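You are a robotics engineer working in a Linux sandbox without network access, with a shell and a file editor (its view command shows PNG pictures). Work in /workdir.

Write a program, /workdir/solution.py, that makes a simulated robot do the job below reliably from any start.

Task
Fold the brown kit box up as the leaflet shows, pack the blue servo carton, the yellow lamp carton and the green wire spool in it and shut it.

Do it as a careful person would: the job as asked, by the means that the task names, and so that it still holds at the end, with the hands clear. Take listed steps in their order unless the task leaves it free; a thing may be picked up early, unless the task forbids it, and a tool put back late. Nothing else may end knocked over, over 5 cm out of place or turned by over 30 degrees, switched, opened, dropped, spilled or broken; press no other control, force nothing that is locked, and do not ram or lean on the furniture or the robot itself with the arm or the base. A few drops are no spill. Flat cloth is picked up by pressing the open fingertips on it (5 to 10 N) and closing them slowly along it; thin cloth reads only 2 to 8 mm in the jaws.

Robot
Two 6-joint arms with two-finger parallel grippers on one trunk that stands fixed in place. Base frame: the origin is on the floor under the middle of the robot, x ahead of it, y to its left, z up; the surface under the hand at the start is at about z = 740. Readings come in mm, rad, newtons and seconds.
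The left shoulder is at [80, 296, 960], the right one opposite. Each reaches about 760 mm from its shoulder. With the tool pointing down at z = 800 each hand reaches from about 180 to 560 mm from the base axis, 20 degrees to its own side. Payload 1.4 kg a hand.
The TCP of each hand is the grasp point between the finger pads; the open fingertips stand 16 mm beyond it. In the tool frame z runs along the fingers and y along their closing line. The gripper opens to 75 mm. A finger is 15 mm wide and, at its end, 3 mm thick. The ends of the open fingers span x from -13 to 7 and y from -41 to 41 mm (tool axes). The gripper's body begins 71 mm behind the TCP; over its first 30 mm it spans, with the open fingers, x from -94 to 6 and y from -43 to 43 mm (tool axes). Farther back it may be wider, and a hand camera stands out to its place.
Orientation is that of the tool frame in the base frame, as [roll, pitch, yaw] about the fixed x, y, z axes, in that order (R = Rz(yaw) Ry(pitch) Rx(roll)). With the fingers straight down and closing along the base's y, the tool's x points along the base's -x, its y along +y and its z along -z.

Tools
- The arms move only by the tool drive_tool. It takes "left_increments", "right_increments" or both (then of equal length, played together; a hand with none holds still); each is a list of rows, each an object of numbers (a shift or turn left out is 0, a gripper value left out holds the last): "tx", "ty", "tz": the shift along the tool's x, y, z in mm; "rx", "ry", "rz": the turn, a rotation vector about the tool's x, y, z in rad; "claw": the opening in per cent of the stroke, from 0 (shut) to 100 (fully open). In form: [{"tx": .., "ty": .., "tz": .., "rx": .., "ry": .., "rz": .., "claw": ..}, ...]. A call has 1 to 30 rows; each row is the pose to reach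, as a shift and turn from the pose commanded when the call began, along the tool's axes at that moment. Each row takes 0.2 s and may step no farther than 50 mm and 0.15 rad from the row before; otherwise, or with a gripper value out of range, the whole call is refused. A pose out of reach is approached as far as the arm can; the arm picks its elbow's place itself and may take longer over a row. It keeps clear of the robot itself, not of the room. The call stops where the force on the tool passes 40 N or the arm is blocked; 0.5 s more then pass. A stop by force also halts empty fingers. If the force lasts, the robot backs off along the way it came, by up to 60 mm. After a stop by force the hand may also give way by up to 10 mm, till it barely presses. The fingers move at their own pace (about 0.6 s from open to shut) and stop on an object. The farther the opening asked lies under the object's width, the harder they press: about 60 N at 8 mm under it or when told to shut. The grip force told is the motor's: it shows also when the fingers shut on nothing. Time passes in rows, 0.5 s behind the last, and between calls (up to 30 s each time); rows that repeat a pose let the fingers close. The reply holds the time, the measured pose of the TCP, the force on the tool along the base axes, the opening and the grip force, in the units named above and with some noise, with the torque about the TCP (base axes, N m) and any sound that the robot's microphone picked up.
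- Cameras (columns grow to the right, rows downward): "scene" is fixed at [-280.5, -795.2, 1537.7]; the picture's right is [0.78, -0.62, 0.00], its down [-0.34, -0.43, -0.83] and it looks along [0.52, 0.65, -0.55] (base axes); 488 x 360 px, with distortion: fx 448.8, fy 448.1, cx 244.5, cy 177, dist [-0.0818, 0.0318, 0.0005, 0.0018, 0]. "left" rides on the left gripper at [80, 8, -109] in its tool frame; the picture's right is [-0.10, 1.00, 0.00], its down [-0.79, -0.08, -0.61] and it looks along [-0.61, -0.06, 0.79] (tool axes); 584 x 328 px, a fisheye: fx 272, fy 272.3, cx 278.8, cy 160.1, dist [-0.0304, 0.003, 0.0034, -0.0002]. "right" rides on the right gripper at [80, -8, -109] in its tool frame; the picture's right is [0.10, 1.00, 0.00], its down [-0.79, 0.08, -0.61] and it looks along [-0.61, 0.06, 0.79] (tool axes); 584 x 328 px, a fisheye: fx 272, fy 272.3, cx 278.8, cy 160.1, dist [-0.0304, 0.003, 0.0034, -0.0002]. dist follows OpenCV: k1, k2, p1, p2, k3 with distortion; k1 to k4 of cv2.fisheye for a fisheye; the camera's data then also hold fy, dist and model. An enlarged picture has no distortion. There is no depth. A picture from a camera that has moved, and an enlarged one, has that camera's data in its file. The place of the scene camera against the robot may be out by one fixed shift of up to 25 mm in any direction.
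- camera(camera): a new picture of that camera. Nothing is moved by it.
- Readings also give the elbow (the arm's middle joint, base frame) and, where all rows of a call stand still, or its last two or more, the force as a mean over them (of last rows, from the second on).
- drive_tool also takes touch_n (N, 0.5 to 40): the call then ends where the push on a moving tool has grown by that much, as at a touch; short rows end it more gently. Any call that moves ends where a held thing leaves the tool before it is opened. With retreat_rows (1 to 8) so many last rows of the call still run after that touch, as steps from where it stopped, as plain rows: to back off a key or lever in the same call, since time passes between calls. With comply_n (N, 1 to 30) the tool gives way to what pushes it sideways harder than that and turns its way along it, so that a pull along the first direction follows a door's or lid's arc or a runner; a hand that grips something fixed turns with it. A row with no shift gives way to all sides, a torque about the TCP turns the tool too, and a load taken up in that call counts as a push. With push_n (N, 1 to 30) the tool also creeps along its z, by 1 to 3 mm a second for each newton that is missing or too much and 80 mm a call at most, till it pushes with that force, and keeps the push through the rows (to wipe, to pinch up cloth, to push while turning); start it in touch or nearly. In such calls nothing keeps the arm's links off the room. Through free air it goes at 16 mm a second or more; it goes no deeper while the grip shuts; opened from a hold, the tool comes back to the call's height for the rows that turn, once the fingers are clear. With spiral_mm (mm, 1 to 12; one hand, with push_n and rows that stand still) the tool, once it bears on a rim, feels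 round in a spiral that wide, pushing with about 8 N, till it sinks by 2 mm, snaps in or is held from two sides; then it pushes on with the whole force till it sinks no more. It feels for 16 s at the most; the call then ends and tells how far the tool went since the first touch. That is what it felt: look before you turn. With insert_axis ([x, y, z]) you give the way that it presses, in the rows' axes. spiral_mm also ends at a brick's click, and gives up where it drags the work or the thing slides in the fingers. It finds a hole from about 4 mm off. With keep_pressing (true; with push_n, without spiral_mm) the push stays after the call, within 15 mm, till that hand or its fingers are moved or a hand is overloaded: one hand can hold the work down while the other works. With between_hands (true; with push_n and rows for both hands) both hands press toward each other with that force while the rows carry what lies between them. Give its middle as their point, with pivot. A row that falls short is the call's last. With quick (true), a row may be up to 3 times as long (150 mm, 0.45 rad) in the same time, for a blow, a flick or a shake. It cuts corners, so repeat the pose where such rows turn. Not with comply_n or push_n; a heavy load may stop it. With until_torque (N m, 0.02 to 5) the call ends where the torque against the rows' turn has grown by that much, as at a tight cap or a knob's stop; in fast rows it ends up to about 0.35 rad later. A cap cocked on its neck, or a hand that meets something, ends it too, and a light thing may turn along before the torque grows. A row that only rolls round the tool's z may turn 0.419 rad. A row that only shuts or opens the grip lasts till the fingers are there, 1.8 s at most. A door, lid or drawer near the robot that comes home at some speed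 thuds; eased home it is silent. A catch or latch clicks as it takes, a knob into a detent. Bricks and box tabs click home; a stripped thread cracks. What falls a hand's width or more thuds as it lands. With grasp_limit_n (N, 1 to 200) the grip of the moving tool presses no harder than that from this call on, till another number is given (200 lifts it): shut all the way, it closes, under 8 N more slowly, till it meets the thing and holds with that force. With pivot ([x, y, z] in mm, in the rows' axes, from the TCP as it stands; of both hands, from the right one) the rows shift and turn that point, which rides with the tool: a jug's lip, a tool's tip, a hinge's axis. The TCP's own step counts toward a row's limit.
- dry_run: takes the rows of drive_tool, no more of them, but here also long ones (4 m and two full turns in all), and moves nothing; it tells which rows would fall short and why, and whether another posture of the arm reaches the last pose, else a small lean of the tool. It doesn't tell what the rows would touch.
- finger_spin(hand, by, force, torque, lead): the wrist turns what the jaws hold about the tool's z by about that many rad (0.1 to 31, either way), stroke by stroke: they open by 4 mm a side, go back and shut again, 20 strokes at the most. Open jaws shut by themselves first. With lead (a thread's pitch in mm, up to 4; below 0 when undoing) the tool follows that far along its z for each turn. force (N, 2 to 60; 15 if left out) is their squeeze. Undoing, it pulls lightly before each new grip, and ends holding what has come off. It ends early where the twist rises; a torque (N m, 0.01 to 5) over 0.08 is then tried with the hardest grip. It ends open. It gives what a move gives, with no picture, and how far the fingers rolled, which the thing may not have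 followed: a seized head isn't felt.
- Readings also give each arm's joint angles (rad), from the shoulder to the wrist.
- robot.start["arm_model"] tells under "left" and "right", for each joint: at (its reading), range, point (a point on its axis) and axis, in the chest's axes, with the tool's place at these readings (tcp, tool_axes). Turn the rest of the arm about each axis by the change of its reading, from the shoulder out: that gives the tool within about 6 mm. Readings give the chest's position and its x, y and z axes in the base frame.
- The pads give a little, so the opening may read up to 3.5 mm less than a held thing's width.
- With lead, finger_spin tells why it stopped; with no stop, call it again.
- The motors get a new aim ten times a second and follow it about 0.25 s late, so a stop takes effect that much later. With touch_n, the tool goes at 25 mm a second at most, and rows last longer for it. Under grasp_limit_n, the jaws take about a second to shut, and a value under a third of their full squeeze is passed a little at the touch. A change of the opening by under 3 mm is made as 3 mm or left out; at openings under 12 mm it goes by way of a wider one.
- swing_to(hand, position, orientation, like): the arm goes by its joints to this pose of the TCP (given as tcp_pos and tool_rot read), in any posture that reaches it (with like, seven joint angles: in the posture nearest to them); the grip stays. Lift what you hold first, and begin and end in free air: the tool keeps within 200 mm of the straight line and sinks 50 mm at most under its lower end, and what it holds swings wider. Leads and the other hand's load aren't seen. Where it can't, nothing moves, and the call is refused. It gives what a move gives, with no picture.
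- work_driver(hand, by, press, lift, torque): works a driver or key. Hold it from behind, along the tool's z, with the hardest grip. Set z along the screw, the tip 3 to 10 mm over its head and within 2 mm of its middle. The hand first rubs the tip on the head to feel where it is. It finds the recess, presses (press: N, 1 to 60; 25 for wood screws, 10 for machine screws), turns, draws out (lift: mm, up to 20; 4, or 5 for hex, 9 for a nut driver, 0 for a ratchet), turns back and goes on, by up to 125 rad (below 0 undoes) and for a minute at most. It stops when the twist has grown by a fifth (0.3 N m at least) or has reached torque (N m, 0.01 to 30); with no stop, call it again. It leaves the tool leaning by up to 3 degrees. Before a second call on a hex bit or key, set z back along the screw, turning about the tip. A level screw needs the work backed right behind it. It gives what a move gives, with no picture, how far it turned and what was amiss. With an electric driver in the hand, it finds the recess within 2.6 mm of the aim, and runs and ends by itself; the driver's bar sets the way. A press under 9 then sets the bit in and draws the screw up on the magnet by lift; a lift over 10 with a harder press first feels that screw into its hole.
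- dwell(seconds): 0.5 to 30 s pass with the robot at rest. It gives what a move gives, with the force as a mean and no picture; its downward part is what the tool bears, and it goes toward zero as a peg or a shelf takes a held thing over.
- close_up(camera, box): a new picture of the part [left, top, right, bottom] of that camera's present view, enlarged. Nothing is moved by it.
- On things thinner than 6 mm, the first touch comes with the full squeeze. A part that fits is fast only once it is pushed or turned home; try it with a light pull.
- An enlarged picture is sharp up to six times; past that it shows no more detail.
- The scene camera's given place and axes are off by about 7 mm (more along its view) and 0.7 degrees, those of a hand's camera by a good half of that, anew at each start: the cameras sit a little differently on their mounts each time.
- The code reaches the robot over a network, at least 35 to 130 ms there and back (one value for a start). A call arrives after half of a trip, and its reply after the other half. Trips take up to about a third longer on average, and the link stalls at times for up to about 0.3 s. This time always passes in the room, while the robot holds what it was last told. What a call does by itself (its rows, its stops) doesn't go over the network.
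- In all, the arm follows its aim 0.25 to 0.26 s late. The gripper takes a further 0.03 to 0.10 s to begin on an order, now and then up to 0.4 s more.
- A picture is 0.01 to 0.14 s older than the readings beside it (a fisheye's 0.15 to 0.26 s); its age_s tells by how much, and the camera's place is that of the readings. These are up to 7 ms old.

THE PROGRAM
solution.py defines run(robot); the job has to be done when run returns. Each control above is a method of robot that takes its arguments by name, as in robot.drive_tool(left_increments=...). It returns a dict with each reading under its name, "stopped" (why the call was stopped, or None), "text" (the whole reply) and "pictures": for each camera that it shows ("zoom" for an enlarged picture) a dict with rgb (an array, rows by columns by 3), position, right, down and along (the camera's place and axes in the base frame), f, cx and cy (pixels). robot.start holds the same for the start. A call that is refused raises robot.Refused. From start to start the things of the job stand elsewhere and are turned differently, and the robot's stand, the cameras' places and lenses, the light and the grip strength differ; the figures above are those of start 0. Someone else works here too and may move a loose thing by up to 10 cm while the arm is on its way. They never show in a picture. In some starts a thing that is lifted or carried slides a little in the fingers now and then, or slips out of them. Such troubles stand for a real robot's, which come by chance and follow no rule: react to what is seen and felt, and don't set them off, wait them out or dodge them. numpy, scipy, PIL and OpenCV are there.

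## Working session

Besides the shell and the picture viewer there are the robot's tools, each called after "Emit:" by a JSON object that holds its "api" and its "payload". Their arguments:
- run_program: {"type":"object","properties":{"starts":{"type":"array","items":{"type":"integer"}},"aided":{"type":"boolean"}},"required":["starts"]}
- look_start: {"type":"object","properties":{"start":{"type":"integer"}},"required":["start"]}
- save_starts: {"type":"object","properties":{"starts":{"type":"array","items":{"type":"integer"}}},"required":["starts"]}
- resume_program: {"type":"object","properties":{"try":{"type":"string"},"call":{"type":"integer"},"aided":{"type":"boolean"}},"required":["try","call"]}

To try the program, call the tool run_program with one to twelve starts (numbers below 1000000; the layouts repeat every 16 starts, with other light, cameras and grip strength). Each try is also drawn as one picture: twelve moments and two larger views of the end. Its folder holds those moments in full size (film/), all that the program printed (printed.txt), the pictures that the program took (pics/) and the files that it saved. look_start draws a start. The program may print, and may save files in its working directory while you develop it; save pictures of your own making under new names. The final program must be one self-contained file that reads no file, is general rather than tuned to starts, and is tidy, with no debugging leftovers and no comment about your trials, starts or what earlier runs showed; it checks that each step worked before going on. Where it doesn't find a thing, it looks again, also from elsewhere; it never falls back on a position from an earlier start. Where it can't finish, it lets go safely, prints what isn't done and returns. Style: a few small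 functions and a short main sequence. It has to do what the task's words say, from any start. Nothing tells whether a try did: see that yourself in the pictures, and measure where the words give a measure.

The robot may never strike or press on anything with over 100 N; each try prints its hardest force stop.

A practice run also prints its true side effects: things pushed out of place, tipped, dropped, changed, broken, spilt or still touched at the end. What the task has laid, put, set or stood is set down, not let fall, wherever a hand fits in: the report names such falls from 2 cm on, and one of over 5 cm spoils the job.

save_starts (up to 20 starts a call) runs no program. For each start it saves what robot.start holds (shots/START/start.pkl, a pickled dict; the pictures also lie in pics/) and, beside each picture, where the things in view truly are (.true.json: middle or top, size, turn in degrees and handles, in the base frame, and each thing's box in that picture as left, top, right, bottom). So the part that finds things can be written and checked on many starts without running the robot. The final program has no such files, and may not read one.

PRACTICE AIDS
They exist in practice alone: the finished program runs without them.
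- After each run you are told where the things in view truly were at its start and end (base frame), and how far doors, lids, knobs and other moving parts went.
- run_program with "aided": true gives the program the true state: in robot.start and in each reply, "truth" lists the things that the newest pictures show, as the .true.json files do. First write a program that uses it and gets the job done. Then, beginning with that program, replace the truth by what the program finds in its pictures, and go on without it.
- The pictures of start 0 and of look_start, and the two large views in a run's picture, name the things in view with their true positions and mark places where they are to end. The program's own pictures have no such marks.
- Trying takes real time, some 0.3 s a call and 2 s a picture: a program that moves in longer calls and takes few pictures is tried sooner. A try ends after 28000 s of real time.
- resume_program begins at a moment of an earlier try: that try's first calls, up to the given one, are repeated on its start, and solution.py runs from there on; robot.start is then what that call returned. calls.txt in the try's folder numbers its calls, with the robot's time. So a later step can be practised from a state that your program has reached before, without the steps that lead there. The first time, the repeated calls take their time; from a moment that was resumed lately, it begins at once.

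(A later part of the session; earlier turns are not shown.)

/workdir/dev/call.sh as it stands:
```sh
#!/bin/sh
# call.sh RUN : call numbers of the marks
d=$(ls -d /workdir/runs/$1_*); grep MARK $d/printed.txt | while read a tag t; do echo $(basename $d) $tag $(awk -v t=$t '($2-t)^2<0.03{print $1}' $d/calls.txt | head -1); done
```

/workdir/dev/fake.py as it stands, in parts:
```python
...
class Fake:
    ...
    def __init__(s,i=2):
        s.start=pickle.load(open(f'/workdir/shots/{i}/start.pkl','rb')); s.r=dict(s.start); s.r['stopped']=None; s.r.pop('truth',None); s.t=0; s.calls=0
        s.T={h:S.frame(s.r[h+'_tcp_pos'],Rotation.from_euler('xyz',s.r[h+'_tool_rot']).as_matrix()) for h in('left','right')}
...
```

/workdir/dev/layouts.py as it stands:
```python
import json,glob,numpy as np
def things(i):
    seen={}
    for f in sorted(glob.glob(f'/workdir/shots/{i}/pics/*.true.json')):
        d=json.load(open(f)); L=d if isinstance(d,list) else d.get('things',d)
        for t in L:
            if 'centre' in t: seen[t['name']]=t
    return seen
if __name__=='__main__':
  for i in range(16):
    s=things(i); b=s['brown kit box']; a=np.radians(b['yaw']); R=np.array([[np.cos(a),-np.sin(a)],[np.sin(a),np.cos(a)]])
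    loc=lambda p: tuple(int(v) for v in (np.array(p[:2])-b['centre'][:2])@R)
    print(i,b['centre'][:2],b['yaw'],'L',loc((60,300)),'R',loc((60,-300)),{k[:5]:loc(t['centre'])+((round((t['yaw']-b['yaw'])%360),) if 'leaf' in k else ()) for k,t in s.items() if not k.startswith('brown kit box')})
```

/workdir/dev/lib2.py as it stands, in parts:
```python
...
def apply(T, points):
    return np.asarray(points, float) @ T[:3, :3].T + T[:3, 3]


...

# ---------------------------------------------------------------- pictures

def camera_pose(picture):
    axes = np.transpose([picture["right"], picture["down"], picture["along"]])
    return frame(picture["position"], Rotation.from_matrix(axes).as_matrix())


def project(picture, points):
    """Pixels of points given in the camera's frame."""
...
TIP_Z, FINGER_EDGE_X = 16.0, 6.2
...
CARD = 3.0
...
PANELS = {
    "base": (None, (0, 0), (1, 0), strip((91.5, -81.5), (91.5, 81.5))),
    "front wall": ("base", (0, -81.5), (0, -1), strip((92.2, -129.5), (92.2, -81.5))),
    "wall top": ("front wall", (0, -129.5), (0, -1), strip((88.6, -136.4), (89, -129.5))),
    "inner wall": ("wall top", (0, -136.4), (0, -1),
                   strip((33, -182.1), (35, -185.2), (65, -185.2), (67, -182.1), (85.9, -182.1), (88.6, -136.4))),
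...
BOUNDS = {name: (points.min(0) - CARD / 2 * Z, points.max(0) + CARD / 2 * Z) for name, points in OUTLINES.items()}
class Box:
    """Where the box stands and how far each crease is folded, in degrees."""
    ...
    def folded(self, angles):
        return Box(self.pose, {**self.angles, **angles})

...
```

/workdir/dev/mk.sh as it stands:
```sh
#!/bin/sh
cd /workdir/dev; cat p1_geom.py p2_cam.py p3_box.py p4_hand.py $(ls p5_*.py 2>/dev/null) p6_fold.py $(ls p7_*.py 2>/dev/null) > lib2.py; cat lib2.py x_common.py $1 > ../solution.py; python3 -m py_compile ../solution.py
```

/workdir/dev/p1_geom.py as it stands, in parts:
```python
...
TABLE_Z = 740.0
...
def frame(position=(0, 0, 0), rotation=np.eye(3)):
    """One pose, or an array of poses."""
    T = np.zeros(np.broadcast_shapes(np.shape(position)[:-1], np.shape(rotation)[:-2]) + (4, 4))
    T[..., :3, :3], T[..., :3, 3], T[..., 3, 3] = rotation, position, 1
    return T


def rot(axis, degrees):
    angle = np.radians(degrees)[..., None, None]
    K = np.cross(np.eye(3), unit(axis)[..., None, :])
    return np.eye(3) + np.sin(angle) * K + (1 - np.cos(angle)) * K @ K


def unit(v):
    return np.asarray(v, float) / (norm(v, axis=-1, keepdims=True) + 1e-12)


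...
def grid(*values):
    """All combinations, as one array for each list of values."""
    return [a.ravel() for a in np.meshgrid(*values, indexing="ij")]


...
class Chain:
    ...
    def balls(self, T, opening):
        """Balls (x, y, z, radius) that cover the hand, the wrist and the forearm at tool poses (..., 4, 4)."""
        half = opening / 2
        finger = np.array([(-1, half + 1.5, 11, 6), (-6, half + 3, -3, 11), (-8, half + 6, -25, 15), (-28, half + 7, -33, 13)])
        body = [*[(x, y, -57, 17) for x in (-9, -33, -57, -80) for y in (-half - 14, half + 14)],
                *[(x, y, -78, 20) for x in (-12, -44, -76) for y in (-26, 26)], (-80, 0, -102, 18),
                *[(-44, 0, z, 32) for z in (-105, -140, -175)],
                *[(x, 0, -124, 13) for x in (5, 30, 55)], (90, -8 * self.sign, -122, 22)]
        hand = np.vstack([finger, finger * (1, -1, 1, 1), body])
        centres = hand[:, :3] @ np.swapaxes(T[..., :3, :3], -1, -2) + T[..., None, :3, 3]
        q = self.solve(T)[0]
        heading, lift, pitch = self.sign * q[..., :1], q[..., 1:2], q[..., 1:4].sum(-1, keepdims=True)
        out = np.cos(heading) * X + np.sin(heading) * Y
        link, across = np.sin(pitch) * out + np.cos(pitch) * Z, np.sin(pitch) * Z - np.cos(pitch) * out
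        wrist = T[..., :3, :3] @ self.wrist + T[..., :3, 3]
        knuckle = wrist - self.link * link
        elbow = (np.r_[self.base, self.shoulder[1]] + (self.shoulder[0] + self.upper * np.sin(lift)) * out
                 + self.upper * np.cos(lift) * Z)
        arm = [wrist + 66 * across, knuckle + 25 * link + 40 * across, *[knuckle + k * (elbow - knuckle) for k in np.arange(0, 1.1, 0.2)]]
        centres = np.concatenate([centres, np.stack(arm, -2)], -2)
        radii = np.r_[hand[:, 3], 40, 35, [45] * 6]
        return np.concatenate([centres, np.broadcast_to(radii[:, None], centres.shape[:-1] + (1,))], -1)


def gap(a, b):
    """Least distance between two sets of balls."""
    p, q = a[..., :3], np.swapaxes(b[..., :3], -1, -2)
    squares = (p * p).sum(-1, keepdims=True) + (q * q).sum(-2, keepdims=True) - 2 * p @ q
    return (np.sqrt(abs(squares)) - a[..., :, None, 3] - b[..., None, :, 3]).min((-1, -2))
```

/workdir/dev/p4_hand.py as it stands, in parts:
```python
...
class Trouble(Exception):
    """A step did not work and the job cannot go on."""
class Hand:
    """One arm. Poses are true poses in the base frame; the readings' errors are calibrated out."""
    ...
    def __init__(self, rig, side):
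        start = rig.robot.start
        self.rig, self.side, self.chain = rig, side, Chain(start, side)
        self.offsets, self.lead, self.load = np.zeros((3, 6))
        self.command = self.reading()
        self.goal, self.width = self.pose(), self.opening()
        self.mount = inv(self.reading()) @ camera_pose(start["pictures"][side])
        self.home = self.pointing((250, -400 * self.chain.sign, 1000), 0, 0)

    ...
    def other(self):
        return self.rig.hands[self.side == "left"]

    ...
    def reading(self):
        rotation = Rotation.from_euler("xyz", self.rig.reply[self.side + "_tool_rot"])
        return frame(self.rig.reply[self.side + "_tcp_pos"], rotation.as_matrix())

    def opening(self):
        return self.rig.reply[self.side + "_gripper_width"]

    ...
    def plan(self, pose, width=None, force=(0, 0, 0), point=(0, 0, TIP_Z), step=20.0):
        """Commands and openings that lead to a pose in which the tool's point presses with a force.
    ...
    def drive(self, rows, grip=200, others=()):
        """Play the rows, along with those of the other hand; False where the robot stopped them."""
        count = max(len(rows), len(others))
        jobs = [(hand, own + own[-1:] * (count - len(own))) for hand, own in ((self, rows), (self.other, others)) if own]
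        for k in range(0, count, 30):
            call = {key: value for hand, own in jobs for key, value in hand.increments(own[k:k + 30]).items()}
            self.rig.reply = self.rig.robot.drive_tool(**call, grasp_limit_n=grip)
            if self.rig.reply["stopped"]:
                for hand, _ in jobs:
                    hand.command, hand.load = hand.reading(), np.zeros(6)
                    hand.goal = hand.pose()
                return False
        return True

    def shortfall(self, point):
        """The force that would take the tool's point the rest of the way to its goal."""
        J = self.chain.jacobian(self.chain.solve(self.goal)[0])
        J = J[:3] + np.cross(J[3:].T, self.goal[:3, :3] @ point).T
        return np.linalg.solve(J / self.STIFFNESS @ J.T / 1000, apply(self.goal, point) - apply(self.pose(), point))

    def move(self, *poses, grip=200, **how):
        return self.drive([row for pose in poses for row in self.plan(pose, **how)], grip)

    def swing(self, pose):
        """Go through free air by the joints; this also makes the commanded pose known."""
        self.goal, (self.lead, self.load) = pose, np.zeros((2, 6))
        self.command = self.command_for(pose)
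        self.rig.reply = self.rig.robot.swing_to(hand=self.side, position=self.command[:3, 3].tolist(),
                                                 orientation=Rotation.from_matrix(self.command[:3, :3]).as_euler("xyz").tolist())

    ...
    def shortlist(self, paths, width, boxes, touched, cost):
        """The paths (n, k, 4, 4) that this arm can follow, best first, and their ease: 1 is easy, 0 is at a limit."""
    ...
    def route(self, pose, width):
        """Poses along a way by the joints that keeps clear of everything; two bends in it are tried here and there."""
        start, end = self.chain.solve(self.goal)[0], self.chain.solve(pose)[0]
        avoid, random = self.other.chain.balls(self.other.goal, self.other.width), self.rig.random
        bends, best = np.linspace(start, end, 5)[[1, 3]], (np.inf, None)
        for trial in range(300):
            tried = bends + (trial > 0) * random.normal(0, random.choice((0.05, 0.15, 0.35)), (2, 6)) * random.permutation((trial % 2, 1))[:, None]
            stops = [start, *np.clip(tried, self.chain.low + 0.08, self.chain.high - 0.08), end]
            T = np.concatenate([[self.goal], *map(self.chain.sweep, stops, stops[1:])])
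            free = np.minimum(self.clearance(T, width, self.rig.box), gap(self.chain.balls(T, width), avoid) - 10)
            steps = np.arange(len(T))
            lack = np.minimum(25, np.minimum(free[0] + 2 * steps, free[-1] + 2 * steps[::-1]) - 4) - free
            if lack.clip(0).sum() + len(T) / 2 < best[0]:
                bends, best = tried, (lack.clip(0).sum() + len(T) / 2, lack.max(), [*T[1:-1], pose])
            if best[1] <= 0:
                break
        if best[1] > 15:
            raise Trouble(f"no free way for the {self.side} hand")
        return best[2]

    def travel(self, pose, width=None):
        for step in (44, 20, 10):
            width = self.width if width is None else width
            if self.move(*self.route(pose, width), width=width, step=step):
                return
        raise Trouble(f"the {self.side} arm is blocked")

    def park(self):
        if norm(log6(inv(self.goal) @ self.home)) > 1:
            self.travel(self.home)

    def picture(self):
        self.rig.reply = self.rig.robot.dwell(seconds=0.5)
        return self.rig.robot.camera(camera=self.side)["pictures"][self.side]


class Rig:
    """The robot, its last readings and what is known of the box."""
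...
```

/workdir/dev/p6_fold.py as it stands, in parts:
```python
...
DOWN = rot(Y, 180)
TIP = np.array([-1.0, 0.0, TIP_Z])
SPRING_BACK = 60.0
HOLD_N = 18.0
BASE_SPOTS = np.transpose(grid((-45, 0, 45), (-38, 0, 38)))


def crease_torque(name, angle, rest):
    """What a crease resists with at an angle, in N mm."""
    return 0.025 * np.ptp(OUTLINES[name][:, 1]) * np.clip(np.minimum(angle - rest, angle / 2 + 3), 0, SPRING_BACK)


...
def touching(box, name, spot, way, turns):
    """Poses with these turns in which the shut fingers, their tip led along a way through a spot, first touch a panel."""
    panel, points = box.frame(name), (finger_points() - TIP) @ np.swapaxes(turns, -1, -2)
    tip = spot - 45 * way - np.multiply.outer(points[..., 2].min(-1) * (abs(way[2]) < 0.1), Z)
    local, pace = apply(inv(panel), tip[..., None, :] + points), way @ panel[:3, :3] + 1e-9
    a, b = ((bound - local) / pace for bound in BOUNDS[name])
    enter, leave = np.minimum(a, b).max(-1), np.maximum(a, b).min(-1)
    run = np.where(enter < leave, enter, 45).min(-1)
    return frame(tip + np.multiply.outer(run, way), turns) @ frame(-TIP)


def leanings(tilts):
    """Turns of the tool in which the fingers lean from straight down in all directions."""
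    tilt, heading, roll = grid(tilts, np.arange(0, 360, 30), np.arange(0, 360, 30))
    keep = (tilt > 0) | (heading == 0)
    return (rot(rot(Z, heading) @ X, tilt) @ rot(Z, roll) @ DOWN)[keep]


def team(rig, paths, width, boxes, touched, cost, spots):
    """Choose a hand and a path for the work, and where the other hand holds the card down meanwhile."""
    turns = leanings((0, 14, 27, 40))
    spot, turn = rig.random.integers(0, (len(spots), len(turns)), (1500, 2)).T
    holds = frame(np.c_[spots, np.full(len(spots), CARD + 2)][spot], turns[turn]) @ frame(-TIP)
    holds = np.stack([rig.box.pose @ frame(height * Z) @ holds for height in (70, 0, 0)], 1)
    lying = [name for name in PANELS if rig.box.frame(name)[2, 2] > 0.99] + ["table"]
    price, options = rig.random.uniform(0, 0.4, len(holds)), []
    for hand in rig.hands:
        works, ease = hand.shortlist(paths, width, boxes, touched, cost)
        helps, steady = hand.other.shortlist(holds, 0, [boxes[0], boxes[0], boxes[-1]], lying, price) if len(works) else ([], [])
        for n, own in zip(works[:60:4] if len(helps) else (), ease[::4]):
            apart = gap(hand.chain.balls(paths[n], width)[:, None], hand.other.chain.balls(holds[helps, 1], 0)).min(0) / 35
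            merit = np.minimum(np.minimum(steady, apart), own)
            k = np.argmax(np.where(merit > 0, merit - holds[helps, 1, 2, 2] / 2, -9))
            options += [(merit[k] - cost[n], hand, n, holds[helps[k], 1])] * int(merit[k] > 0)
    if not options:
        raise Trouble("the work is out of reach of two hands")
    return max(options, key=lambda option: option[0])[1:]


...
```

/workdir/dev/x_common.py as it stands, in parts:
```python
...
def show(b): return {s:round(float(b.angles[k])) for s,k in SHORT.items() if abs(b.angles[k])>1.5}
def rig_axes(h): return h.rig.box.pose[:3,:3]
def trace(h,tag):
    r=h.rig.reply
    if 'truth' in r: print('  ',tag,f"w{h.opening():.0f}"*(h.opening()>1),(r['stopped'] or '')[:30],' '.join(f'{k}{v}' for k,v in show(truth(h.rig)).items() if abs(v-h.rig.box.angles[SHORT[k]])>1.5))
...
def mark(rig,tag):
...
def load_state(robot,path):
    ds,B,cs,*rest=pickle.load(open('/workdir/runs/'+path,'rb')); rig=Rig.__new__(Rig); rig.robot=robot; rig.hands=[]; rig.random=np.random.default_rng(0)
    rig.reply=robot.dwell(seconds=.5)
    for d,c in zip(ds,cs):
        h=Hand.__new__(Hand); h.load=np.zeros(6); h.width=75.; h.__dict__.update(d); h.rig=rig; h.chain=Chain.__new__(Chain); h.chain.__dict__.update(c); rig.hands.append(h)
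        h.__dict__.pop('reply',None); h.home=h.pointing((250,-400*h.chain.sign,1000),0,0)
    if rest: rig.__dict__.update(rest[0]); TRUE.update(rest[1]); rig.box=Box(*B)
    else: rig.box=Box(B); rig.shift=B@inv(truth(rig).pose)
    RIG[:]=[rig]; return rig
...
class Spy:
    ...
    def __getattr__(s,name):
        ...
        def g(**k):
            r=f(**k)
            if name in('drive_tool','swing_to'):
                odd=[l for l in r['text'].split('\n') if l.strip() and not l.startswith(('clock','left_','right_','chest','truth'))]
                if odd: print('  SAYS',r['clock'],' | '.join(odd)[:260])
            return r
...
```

View /workdir/runs/029_start2/film.png

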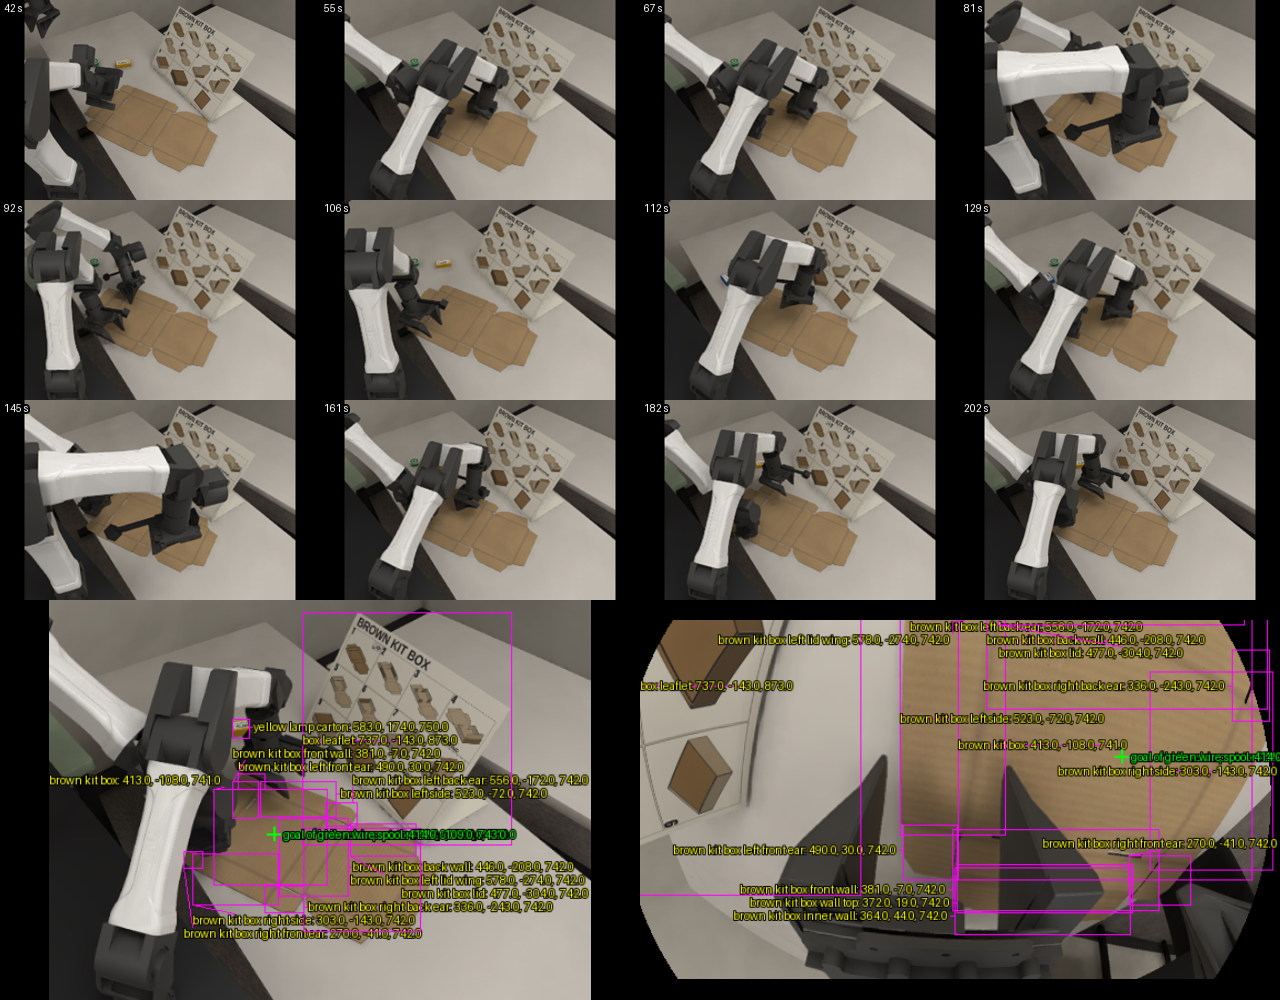

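```bash
cd /workdir/dev; sed -n 90,170p old_p6_pry.py; OMP_NUM_THREADS=1 python3 - <<'E'
import pickle,numpy as np
from lib2 import *
for r in ('027_start2','028_start2','029_start2'):
    L=pickle.load(open(f'/workdir/runs/{r}/log.pkl','rb'))
    out=[]
    for e in L:
        a,b=e['balls']; d=norm(a[:,None,:3]-b[None,:,:3],axis=-1)-a[:,None,3]-b[None,:,3]; i,j=np.unravel_index(d.argmin(),d.shape); out.append((round(d.min()),int(i),int(j)))
    print(r,out,len(a))
E
python3 - <<'E'
from layouts import things
import numpy as np
for i in range(16):
    t=things(i); b=t['brown kit box']; l=t.get('box leaflet')
    print(i,np.round(b['centre'][:2]),round(b['yaw']%360), l and (np.round(l['centre']),round(l['yaw']),np.round(l['size'])), [tuple(np.round(t[k]['centre'][:2]).astype(int).tolist()) for k in t if 'carton' in k and 'goal' not in k or k=='green wire spool'])
E
```

```text
    for hand in rig.hands:
        works, ease = hand.shortlist(paths, width, boxes, touched, cost)
        helps, steady = hand.other.shortlist(holds, 0, [boxes[0], boxes[0], boxes[-1]], lying, price) if len(works) else ([], [])
        for n, own in zip(works[:60:4] if len(helps) else (), ease[::4]):
            apart = gap(hand.chain.balls(paths[n], width)[:, None], hand.other.chain.balls(holds[helps, 1], 0)).min(0) / 35
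            merit = np.minimum(np.minimum(steady, apart), own)
            k = np.argmax(np.where(merit > 0, merit - holds[helps, 1, 2, 2] / 2, -9))
            options += [(merit[k] - cost[n], hand, n, holds[helps[k], 1])] * int(merit[k] > 0)
    if not options:
        raise Trouble("the work is out of reach of two hands")
    return max(options, key=lambda option: option[0])[1:]


def take_places(hand, start, width, hold):
    """The other hand holds the card down, this one goes over its start and looks."""
    helper = hand.other
    if gap(hand.chain.balls(hand.goal, hand.width), helper.chain.balls(np.array([frame(70 * Z) @ hold, hold]), 0)).min() < 40:
        hand.park()
    helper.travel(frame(70 * Z) @ hold, 0)
    helper.drive(helper.plan(frame(6 * Z) @ hold) + helper.plan(frame(-2 * Z) @ hold, step=8)
                 + helper.plan(helper.goal, force=-HOLD_N * Z, point=TIP))
    hand.travel(start, width)
    observe(hand)


def bend(hand, poses, forces, widths=None):
    """Follow the poses against the card's spring, while the other hand holds against the push."""
    helper, extra = hand.other, np.zeros(3)
    anchor = apply(helper.pose(), TIP)
    for k, (pose, force) in enumerate(zip(poses, forces)):
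        pose = frame((apply(helper.pose(), TIP) - anchor) * (1, 1, 0)) @ pose
        push = force + extra
        rows = hand.plan(pose, None if widths is None else widths[k], push, TIP)
        if not hand.drive(rows, others=helper.plan(helper.goal, force=-push * (0.7, 0.7, 0) - HOLD_N * Z, point=TIP)):
            return
        short = hand.shortfall(TIP)
        trace(hand, f'bend {force} {extra} {apply(hand.goal, TIP) - apply(hand.pose(), TIP)} {apply(helper.pose(), TIP) - anchor}')
        extra = (extra + 0.6 * short) * min(1, 4 / norm(extra + 0.6 * short))


def let_go(hand, *poses):
    """The working hand leaves by the poses and the other one lifts off."""
    helper = hand.other
    hand.drive([row for pose in poses for row in hand.plan(pose)], others=helper.plan(helper.goal, force=-HOLD_N * Z, point=TIP))
    helper.move(helper.goal, frame(70 * Z) @ helper.goal)
    observe(hand)


def overfold(rig, name, peak, spots):
    """Push a flap over to the peak angle with the shut fingers, so that it springs back to upright."""
    rest, ear = rig.box.angles[name], "ear" in name
    angles = np.r_[rest - 18, np.linspace(rest + 8, peak, int((peak - rest) / 20) + 1), peak]
    length, turns = BOUNDS[name][1][0], rig.box.pose[:3, :3] @ leanings((0, 10, 20, 30))
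    levers = np.full(len(angles), 36) if ear else np.interp(angles, (60, 100), (length - 20, length - 12))
    along = -5 * np.sign(rig.box.frame(name)[2, 1]) if ear else -10 * ("wing" in name)

    def paths(turns):
        poses = [behind(rig.box.folded({name: angle}), name, (lever, along), turns) for angle, lever in zip(angles, levers)]
        return np.stack([frame(55 * Z) @ poses[0], *poses], -3)

    ramp = np.degrees(np.arcsin(turns[:, :, 2] @ -rig.box.frame(name, 0)[:3, 0]))
    cost = np.arccos(-turns[:, 2, 2].clip(-1, 1)) / 2 + (0 if ear else np.maximum(55 - rest - ramp, 0) / 25)
    boxes = [rig.box.folded({name: max(angle, rest)}) for angle in (rest, *angles)]
    hand, n, hold = team(rig, paths(turns), 0, boxes, [name, PANELS[name][0], "base", "table"], cost, spots)
    take_places(hand, paths(turns[n])[0], 0, hold)
    path = paths(turns[n])
    hand.move(*path[:2])
    forces = [rig.box.frame(name, angle)[:3, 2] * crease_torque(name, angle, rest) / (length if angle < 90 and not ear else lever)
              for angle, lever in zip(angles, levers)]
    bend(hand, path[2:], forces[1:])
    back = [pose for pose, angle in zip(path[1:], angles) if 60 < angle < peak][::-1]
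    let_go(hand, *back, frame(60 * Z) @ back[-1])
    print(name, hand.side, 'peak', peak, (inv(rig.box.pose) @ path[1])[:3, [0, 2]].T.round(2).tolist(), 'hold', apply(inv(rig.box.pose) @ hold, TIP), '->', rig.box.angles[name])


def fold_up(rig, name, wanted, least, spots):
    """Fold a flap so that it stays at about the wanted angle."""
    peak = wanted + SPRING_BACK
    for _ in range(9):
        if rig.box.angles[name] >= least:
            return
027_start2 [(355, 8, 30), (350, 8, 30), (333, 8, 30), (327, 8, 30), (331, 8, 30), (327, 8, 30), (349, 8, 30), (348, 8, 30), (369, 8, 30), (368, 8, 30), (368, 8, 30), (367, 8, 30), (51, 30, 36), (48, 30, 36), (47, 30, 35), (43, 30, 35), (99, 29, 17), (87, 16, 30)] 38
028_start2 [(52, 31, 37), (52, 31, 36), (52, 31, 37), (53, 31, 36), (48, 30, 37), (70, 30, 29), (46, 31, 36), (68, 31, 35), (44, 31, 36), (40, 30, 29), (49, 31, 36), (73, 30, 34)] 38
029_start2 [(25, 30, 36), (47, 31, 36), (59, 34, 30), (72, 16, 30), (42, 3, 29), (47, 15, 29), (65, 29, 8), (31, 30, 36), (57, 29, 15), (8, 31, 36)] 38
0 [432. -23.] 163 None [(386, 298), (528, 266), (699, 191)]
1 [490. -44.] 172 None [(516, 226), (592, 302), (703, 174)]
2 [ 414. -106.] 198 None [(397, 198), (583, 174), (484, 276)]
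3 [ 404. -113.] 167 None [(562, 172), (562, 286), (420, 173)]
4 [ 353. -169.] 99 (array([ 492., -411.,  873.]), -143, array([420., 193., 265.])) [(555, 88), (606, -60), (462, 25)]
5 [356. -89.] 171 None [(328, 202), (437, 217), (551, 123)]
6 [330.   0.] 154 None [(562, 170), (436, 298), (446, 217)]
7 [428. -64.] 141 None [(525, 281), (551, 189), (699, 155)]
8 [351. -79.] 173 None [(587, 241), (341, 196), (387, 321)]
9 [470. -26.] 189 None [(461, 300), (625, 320), (596, 184)]
10 [427. -77.] 147 None [(511, 313), (604, 153), (429, 167)]
11 [ 454. -115.] 175 None [(437, 182), (548, 289), (694, 224)]
12 [ 358. -133.] 194 None [(625, 207), (576, 294), (429, 101)]
13 [ 274. -165.] 140 (array([ 350., -481.,  873.]), -144, array([420., 193., 265.])) [(517, -147), (533, 35), (473, -219)]
14 [446.  89.] 163 None [(598, 291), (733, 261), (669, 389)]
15 [453.  22.] 148 None [(695, 236), (394, 254), (523, 308)]
```

```bash
cd /workdir/runs; for r in 025 026 027; do echo == $r; grep -E 'squeezed|tilted|along|peak' ${r}_start2/printed.txt | cut -c1-150; done; sed -n 170,190p ../dev/old_p6_pry.py; ../dev/call.sh 027
```

```text
== 025
   squeezed w67 g14 F[-2  0 20]  {}
   tilted w49 g0 F[-2 -1 18]  {'rside': 14}
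right side right along -20 lean 0.0 side -1 tilt 29 -> 13.7
   squeezed w68 g13 F[-2  0 20]  {'rside': 14}
   tilted w44 g11 F[ 0  0 18]  {'rside': 42}
right side right along -20 lean 0.0 side -1 tilt 29 -> 23.2
   squeezed w68 g11 F[ 0  1 21]  {'rside': 23}
   tilted w41 g14 F[ 0  1 17]  {'rside': 55}
right side right along 0 lean 0.0 side -1 tilt 29 -> 30.5
== 026
   squeezed w68 g7 F[ 0 -1 20]  {'rside': 32}
   tilted w42 g3 F[ 2  1 16]  {'rside': 88}
right side right along 0 lean -7.5 side -1 tilt 29 -> 42.6
   squeezed w58 g4 F[ 0  2 17]  {'rside': 50}
   tilted w20 g3 F[ 3  0 15]  {'rside': 115}
right side right along 0 lean -7.5 side -1 tilt 29 -> 57.8
   squeezed w2 g24 F[ 0  1 14]  {'rside': 89}
   tilted w3 g24 F[-5 -3 12]  {'rside': 108}
right side right along 0 lean 0.0 side -1 tilt 21 -> 58.3
   squeezed w3 g18 F[-2  1 12]  {'rside': 88}
   tilted w3 g18 F[-3  0 12]  {'rside': 109}
right side right along 0 lean 0.0 side -1 tilt 21 -> 61.0
== 027
   squeezed w69 g10 F[-2  1 19]  {}
   tilted w34 g0 F[ 2  1 17]  {'rside': 3}
right side right along -20 lean 0.0 side -1 tilt 29 -> 2.6
   squeezed w69 g11 F[-1  1 20]  {'rside': 3}
   tilted w56 g0 F[ 1  1 23]  {'rside': 30}
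right side right along -40 lean 0.0 side -1 tilt 29 -> 15.1
   squeezed w62 g9 F[-2  1 21]  {'rside': 17}
   tilted w50 g4 F[-1  0 18]  {'rside': 52}
right side right along -40 lean 0.0 side -1 tilt 29 -> 23.7
   squeezed w63 g9 F[ 0  2 20]  {'rside': 25}
   tilted w45 g3 F[-2 -2 17]  {'rside': 61}
right side right along -20 lean 0.0 side -1 tilt 29 -> 27.6
   squeezed w66 g9 F[ 0  0 19]  {'rside': 29}
   tilted w48 g4 F[-2 -1 17]  {'rside': 73}
right side right along 0 lean 0.0 side -1 tilt 29 -> 34.7
   squeezed w63 g4 F[ 1  1 18]  {'rside': 42}
   tilted w24 g3 F[-1  0 16]  {'rside': 114}
right side right along 0 lean 0.0 side -1 tilt 29 -> 55.8
right side left peak 147.0 [[-0.87, -0.49, -0.09], [-0.0, 0.17, -0.98]] hold [-45.  38.   5.] -> 75.8
right side left peak 159.0 [[-0.52, -0.84, -0.17], [-0.17, 0.3, -0.94]] hold [-0. 38.  5.] -> 81.4
right side right peak 167.6 [[0.5, -0.87, -0.0], [0.15, 0.09, -0.98]] hold [-44.  -38.3   5. ] -> 81.4
            return
        if "ear" not in name and rig.box.angles[name] < 36:
            pry(rig, name, BOUNDS[name][1][0], np.arange(-60, 61, 20) if "wing" not in name else np.arange(-30, 31, 15))
        else:
            overfold(rig, name, peak, spots)
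            peak += np.clip(wanted - rig.box.angles[name], 0, 12)
    raise Trouble(f"the {name} does not stay folded")
```

```bash
cd /workdir/dev; cat > an12.py <<'E'
import pickle,numpy as np,cv2
from lib2 import *
tiles=[]
for i in range(16):
    s=pickle.load(open(f'/workdir/shots/{i}/start.pkl','rb')); p=s['pictures']['scene']
    xs,ys=np.arange(900,-30,-3.),np.arange(560,-620,-3.)
    P=np.stack([*np.meshgrid(xs,ys,indexing='ij'),np.full((len(xs),len(ys)),740.)],-1)
    u=project(p,apply(inv(camera_pose(p)),P)).astype('f4')
    im=cv2.remap(p['rgb'],u[...,0],u[...,1],cv2.INTER_LINEAR)[...,::-1].copy()
    px=lambda x,y:(int((560-y)/3),int((900-x)/3))
    for y in (300,-300): cv2.circle(im,px(60,y),163,(0,200,0),1); cv2.circle(im,px(60,y),4,(0,0,255),-1)
    cv2.line(im,px(162,445),px(162,-445),(0,0,255),1); cv2.putText(im,str(i),(4,16),0,.6,(0,255,255),2)
    tiles.append(im)
cv2.imwrite('/workdir/v/a.png',np.vstack([np.hstack(tiles[k:k+4]) for k in range(0,16,4)]))
E
OMP_NUM_THREADS=1 python3 an12.py
```

```text
(no output)
```

View /workdir/v/a.png

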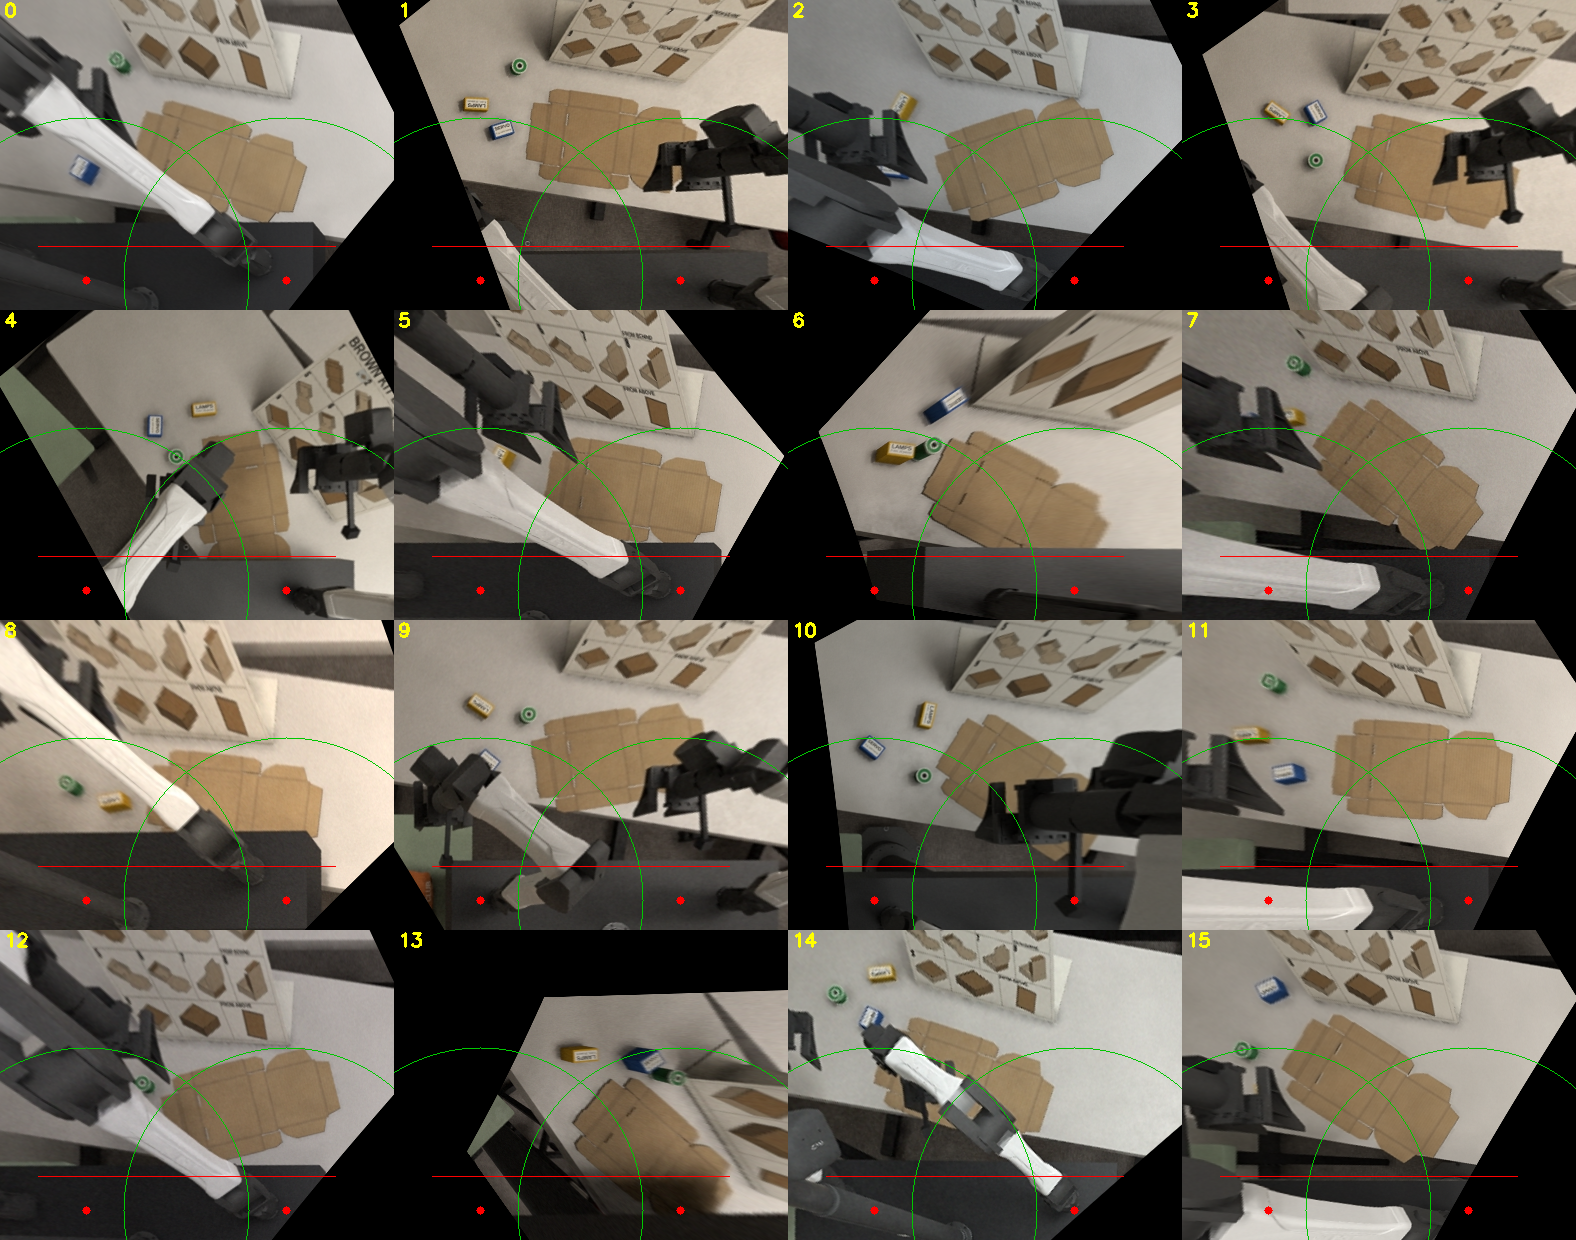

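```bash
cd /workdir/dev
python3 - <<'E'
import re
s=open('p6_fold.py').read()
i=s.index('def team(')
head=s[:i].replace("BASE_SPOTS = np.transpose(grid((-45, 0, 45), (-38, 0, 38)))\n","")
new='''def team(rig, paths, width, boxes, touched, cost, held, force):
    """Choose a hand and a path for the work, and where the other hand holds a panel down meanwhile."""
    turns, (low, high) = rig.box.pose[:3, :3] @ leanings((0, 14, 27, 40)), BOUNDS[held]
    spots = apply(rig.box.frame(held), rig.random.uniform(low + (25, 25, 5), high + (-25, -25, 2), (2000, 3)))
    holds = frame(spots, rig.random.choice(turns, len(spots))) @ frame(-TIP)
    holds = np.stack([frame(height * Z) @ holds for height in (70, 0, 0)], 1)
    lying = [name for name in PANELS if rig.box.frame(name)[2, 2] > 0.99] + ["table"]
    price, options = rig.random.uniform(0, 0.6, len(holds)), []
    for hand in rig.hands:
        works, ease = hand.shortlist(paths, width, boxes, touched, cost)
        helps, steady = hand.other.shortlist(holds, 0, [boxes[0], boxes[0], boxes[-1]], lying, price) if len(works) else ([], [])
        for n, own in zip(works[:60:3] if len(helps) else (), ease[::3]):
            apart = gap(hand.chain.balls(paths[n], width)[:, None], hand.other.chain.balls(holds[helps, 1], 0)).min(0)
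            twist = abs(np.cross(paths[n, 1, :3, 3] - spots[helps], force)[:, 2])
            merit = np.minimum(np.minimum(steady, (apart - 20) / 25), np.minimum(own, 1.3 - twist / 500))
            k = np.argmax(np.where(merit > 0, merit - holds[helps, 1, 2, 2] / 2, -9))
            options += [(merit[k] - cost[n], hand, n, holds[helps[k], 1])] * int(merit[k] > 0)
    if not options:
        raise Trouble("the work is out of reach of two hands")
    print('team', round(max(o[0] for o in options), 2))
    return max(options, key=lambda option: option[0])[1:]


def take_places(hand, start, width, hold):
    """The other hand holds the card down, this one goes over its start and looks."""
    helper = hand.other
    if gap(hand.chain.balls(hand.goal, hand.width), helper.chain.balls(np.array([frame(70 * Z) @ hold, hold]), 0)).min() < 40:
        hand.park()
    helper.travel(frame(70 * Z) @ hold, 0)
    helper.drive(helper.plan(frame(6 * Z) @ hold) + helper.plan(frame(-2 * Z) @ hold, step=8)
                 + helper.plan(helper.goal, force=-HOLD_N * Z, point=TIP))
    hand.travel(start, width)
    observe(hand)


def bend(hand, poses, forces, point):
    """Follow the poses against the card's spring, while the other hand holds against the push. Counts those reached."""
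    helper, extra = hand.other, np.zeros(3)
    anchor = apply(helper.pose(), TIP)
    for k, (pose, force) in enumerate(zip(poses, forces)):
        pose = frame((apply(helper.pose(), TIP) - anchor) * (1, 1, 0)) @ pose
        rows = hand.plan(pose, None, force + extra, point, step=12)
        if not hand.drive(rows, others=helper.plan(helper.goal, force=-(force + extra) * (0.7, 0.7, 0) - HOLD_N * Z, point=TIP)):
            return k
        lag = apply(hand.goal, point) - apply(hand.pose(), point)
        trace(hand, f'{force @ rig_axes(hand)} {extra @ rig_axes(hand)} lag{lag @ rig_axes(hand)} {(apply(helper.pose(), TIP) - anchor) @ rig_axes(hand)}')
        if lag @ unit(force * (1, 1, 0)) < -16:
            return k
        extra = extra + 0.5 * hand.shortfall(point) * (apply(pose, point)[2] > TABLE_Z + 12)
        extra *= min(1, 3 / (norm(extra) + 1e-9))
    return len(poses)


def push(rig, name, stages, turns, points, width, cost, held):
    """Push a panel through stages (angle, places of the tool's point, force), come back with it and leave upward."""
    angles, places, forces = zip(*stages)
    boxes = [rig.box.folded({name: max(angle, angles[1])}) for angle in (angles[0], *angles)]
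    paths = np.stack([frame(place, turns) @ frame(-points) for place in (places[0] + 55 * Z, *places)], 1)
    hand, n, hold = team(rig, paths, width, boxes, [name, PANELS[name][0], held, "table"], cost, held, forces[2])
    planned = rig.box.frame(name, 0)
    take_places(hand, paths[n, 0], width, hold)
    path = rig.box.frame(name, 0) @ inv(planned) @ paths[n]
    hand.move(path[0], frame(10 * Z) @ path[1])
    reached = bend(hand, path[1:], forces, points[n])
    back = [hand.pose(), *[pose for pose, angle in zip(path[1:reached], angles) if angle > angles[reached - 1] - 80][::-1]]
    hand.drive([row for pose in (*back, frame(60 * Z) @ back[-1]) for row in hand.plan(pose)],
               others=hand.other.plan(hand.other.goal, force=-HOLD_N * Z, point=TIP))
    hand.other.move(hand.other.goal, frame(70 * Z) @ hand.other.goal)
    observe(hand)
    print(name, hand.side, (inv(rig.box.pose) @ path[1])[:3, [0, 2, 3]].T.round(2).tolist(), 'hold', apply(inv(rig.box.pose) @ hold, TIP), '->', show(rig.box))


def sweep_flap(rig, name, peak, held, width=50):
    """Take a flap's edge with the pad of one finger, raise it and push it on to the peak angle."""
    rest, length, flat = rig.box.angles[name], BOUNDS[name][1][0], rig.box.frame(name, 0)
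    along, lean, ramp, side = grid(np.arange(-45, 46, 22.5) * (0.4 if "wing" in name else 1), np.arange(-32, 33, 8),
                                   (9, 14) if rest < 25 else (-8, 0, 8, 16), (1, -1))
    turns = flat[:3, :3] @ rot(X, lean) @ rot(Y, ramp) @ rot(Z, 90 * side) @ DOWN
    points = np.c_[-1 - 7 * np.sign(turns[:, 2, 0].round(3)), np.sign(turns[:, :, 1] @ flat[:3, 0]) * (width / 2 + 0.5), 0 * side + TIP_Z]
    inward, first = -flat[:3, 0], min(length * np.sin(np.radians(rest)), 14)

    def tip(angle):
        edge = apply(rig.box.frame(name, angle), np.c_[0 * along + length, along, 0 * along - CARD / 2])
        return edge - np.interp(angle, (55, 90), (first, 12)) * rot(-Y, np.maximum(angle, 90 - ramp)) @ X @ flat[:3, :3].T

    floor = -7 * Z * (first < 14)
    stages = [(rest, tip(rest) - 8 * inward, floor), (rest, tip(rest), floor + 10 * inward * (rest < 50))]
    for angle in (rest + 1, *np.linspace(rest + 14, peak, int((peak - rest) / 17) + 1), peak):
        normal = rig.box.frame(name, max(angle, 80))[:3, 2]
        spring = crease_torque(name, angle, rest) / np.interp(angle, (70, 90), (length, length - 12))
        stages.append((angle, tip(angle), normal * max(spring, np.interp(angle, (30, 70), (9, 0)) * (rest < 50))))
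    push(rig, name, stages, turns, points, width, abs(lean) / 80 + abs(along) / 200 + abs(ramp - 14) / 100, held)


def sweep_ear(rig, name, peak):
    rest, turns, stages = rig.box.angles[name], rig.box.pose[:3, :3] @ leanings((0, 10, 20, 30)), []
    for angle in (rest - 20, rest, *np.linspace(rest + 25, peak, int((peak - rest) / 25)), peak):
        panel = rig.box.frame(name, angle)
        tips = touching(rig.box.folded({name: angle}), name, apply(panel, (36, 0, 0)) + 3 * Z, panel[:3, 2], turns)
        stages.append((angle, tips, panel[:3, 2] * crease_torque(name, angle, rest) / 36))
    push(rig, name, stages, turns, np.tile(TIP, (len(turns), 1)), 0, np.arccos(-turns[:, 2, 2].clip(-1, 1)) / 2, "base")


def fold_up(rig, name, least, held="base"):
    """Fold a flap so far that it springs back to upright."""
    for _ in range(4):
        if rig.box.angles[name] >= least:
            return
        if "ear" in name:
            sweep_ear(rig, name, 85 + SPRING_BACK)
        else:
            sweep_flap(rig, name, 85 + SPRING_BACK, held)
    raise Trouble(f"the {name} does not stay folded")
'''
head=head.replace('''    """Poses with these turns in which the shut fingers, their tip led along a way through a spot, first touch a panel."""''','''    """Where the tip of the shut fingers is when, led along a way through a spot, they first touch a panel."""''')
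head=head.replace("    tip = spot - 45 * way - np.multiply.outer(points[..., 2].min(-1) * (abs(way[2]) < 0.1), Z)\n    local, pace = apply(inv(panel), tip[..., None, :] + points)","    local, pace = apply(inv(panel), spot - 45 * way + points)")
head=head.replace("    return frame(tip + np.multiply.outer(run, way), turns) @ frame(-TIP)","    return spot + np.multiply.outer(run - 45, way)")
open('p6_fold.py','w').write(head+new)
s=open('p1_geom.py').read()
s=s.replace("(90, -8 * self.sign, -122, 22)]","(90, -8 * self.sign, -122, 36)]"); open('p1_geom.py','w').write(s)
s=open('p4_hand.py').read()
s=s.replace('''            if self.rig.reply["stopped"]:
                for hand, _ in jobs:
                    hand.command, hand.load = hand.reading(), np.zeros(6)
                    hand.goal = hand.pose()
                return False
''','''            cut = [hand for hand, _ in jobs if self.rig.reply["stopped"] or f"{hand.side} hand out of reach" in self.rig.reply["text"]]
            for hand in cut:
                hand.command, hand.load, hand.unsure = hand.reading(), np.zeros(6), True
                hand.goal = hand.pose()
            if cut:
                return False
''')
s=s.replace("        self.goal, self.width = self.pose(), self.opening()\n","        self.goal, self.width, self.unsure = self.pose(), self.opening(), True\n")
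s=s.replace("        self.goal, (self.lead, self.load) = pose, np.zeros((2, 6))\n","        self.goal, self.unsure, (self.lead, self.load) = pose, False, np.zeros((2, 6))\n")
s=s.replace('''            if self.move(*self.route(pose, width), width=width, step=step):
                return
''','''            if self.move(*self.route(pose, width), width=width, step=step):
                return self.swing(pose) if self.unsure else None
''')
s=s.replace("gap(self.chain.balls(T, width), avoid) - 10)","gap(self.chain.balls(T, width), avoid) - 20)")
open('p4_hand.py','w').write(s)
s=open('x_common.py').read()
s=s.replace("h.load=np.zeros(6); h.width=75.;","h.load=np.zeros(6); h.width=75.; h.unsure=False;")
s=s.replace("not l.startswith(('clock','left_','right_','chest','truth'))","not l.startswith(('clock','left_','right_','chest','truth','stops so far')) and 'joints allow' not in l")
open('x_common.py','w').write(s)
E
cat > x11.py <<'E'
def main(robot):
    rig=load_state(robot,'010_start2/state.pkl')
    fold_up(rig,'right side',70); mark(rig,'side1')
    fold_up(rig,'left side',70); mark(rig,'side2')
    sweep_ear(rig,'right front ear',145); mark(rig,'ear1')
E
cat > t3.py <<'E'
from fake import *
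import time
from layouts import things
globals().update({k:v for k,v in vars(S).items() if not k.startswith('__')})
S.observe=lambda h: h.picture()
S.Hand.pose=lambda h,reading=None: getattr(h,'goal',h.reading())
rb=Fake(2); rig=S.Rig(rb); b=things(2)['brown kit box']; rig.box=S.Box(S.frame([*b['centre'][:2],740],S.rot(S.Z,b['yaw'])))
ob=S.bend
def bend(hand,poses,forces,point):
    print(np.c_[apply(inv(rig.box.pose),[apply(p,point) for p in poses]),np.array(forces)@rig.box.pose[:3,:3]].T); return ob(hand,poses,forces,point)
S.bend=bend
for name in ('right side','left side','right front ear'):
    t0=time.time()
    if 'side' in name: sweep_flap(rig,name,145,'base')
    else: sweep_ear(rig,name,150)
    rig.box.angles[name]=85; print(round(rb.t),round(time.time()-t0,1))
E
./mk.sh x11.py; OMP_NUM_THREADS=1 python3 t3.py
```

```text
team 0.28
[[147.5 139.5 139.5 138.4 133.7 125.5 114.1 100.4  89.3  79.3  70.2  62.9  62.9]
 [ -0.   -0.   -0.   -0.   -0.   -0.   -0.   -0.   -0.   -0.   -0.   -0.   -0. ]
 [  0.    0.    0.8  11.7  24.5  35.4  40.9  40.1  37.5  35.4  30.6  23.4  23.4]
 [  0.  -10.   -8.9  -8.9  -8.8  -5.2  -2.8  -3.9  -5.5  -6.   -5.1  -3.7  -3.7]
 [  0.    0.   -0.   -0.   -0.   -0.   -0.   -0.    0.    0.   -0.   -0.   -0. ]
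 [ -7.   -7.    1.6   1.6   1.5   0.9   0.5   0.7  -0.6  -2.4  -4.1  -5.4  -5.4]]
right side right [[-0.0, -0.96, -0.28], [-0.16, 0.27, -0.95], [124.82, 0.31, 20.68]] hold [-65.  -10.1   5. ] -> {}
39 2.8
team -0.26
[[-147.5 -139.5 -139.5 -138.4 -133.7 -125.5 -114.1 -100.4  -89.3  -79.3  -70.2  -62.9  -62.9]
 [ -45.   -45.   -45.   -45.   -45.   -45.   -45.   -45.   -45.   -45.   -45.   -45.   -45. ]
 [   0.     0.     0.8   11.7   24.5   35.4   40.9   40.1   37.5   35.4   30.6   23.4   23.4]
 [   0.    10.     8.9    8.9    8.8    5.2    2.8    3.9    5.5    6.     5.1    3.7    3.7]
 [   0.    -0.     0.     0.     0.     0.     0.     0.    -0.    -0.     0.     0.     0. ]
 [  -7.    -7.     1.6    1.6    1.5    0.9    0.5    0.7   -0.6   -2.4   -4.1   -5.4   -5.4]]
left side left [[0.0, -0.85, -0.53], [0.16, 0.52, -0.84], [-124.82, -50.4, 19.96]] hold [ 36.9 -21.8   5. ] -> {'rs': 85}
72 0.5
team 0.91
[[ 117.7  106.3   88.3   70.9   61.2   55.8   54.    59.7   59.7]
 [-107.9 -114.4 -115.6 -107.2  -95.9  -86.3  -72.5  -56.5  -56.5]
 [  26.8   27.8   29.4   30.9   31.7   32.2   32.4   31.9   31.9]
 [   0.     0.    -0.4   -0.5   -0.3    0.3    1.     1.5    1.5]
 [   0.     0.     0.2    0.6    1.2    1.5    1.5    0.9    0.9]
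 [   0.     0.     0.     0.     0.    -0.    -0.1   -0.1   -0.1]]
right front ear left [[-0.87, -0.49, -0.09], [0.0, 0.17, -0.98], [116.85, -111.18, 42.47]] hold [-29.7  53.3   5. ] -> {'rs': 85, 'ls': 85}
103 2.9
```

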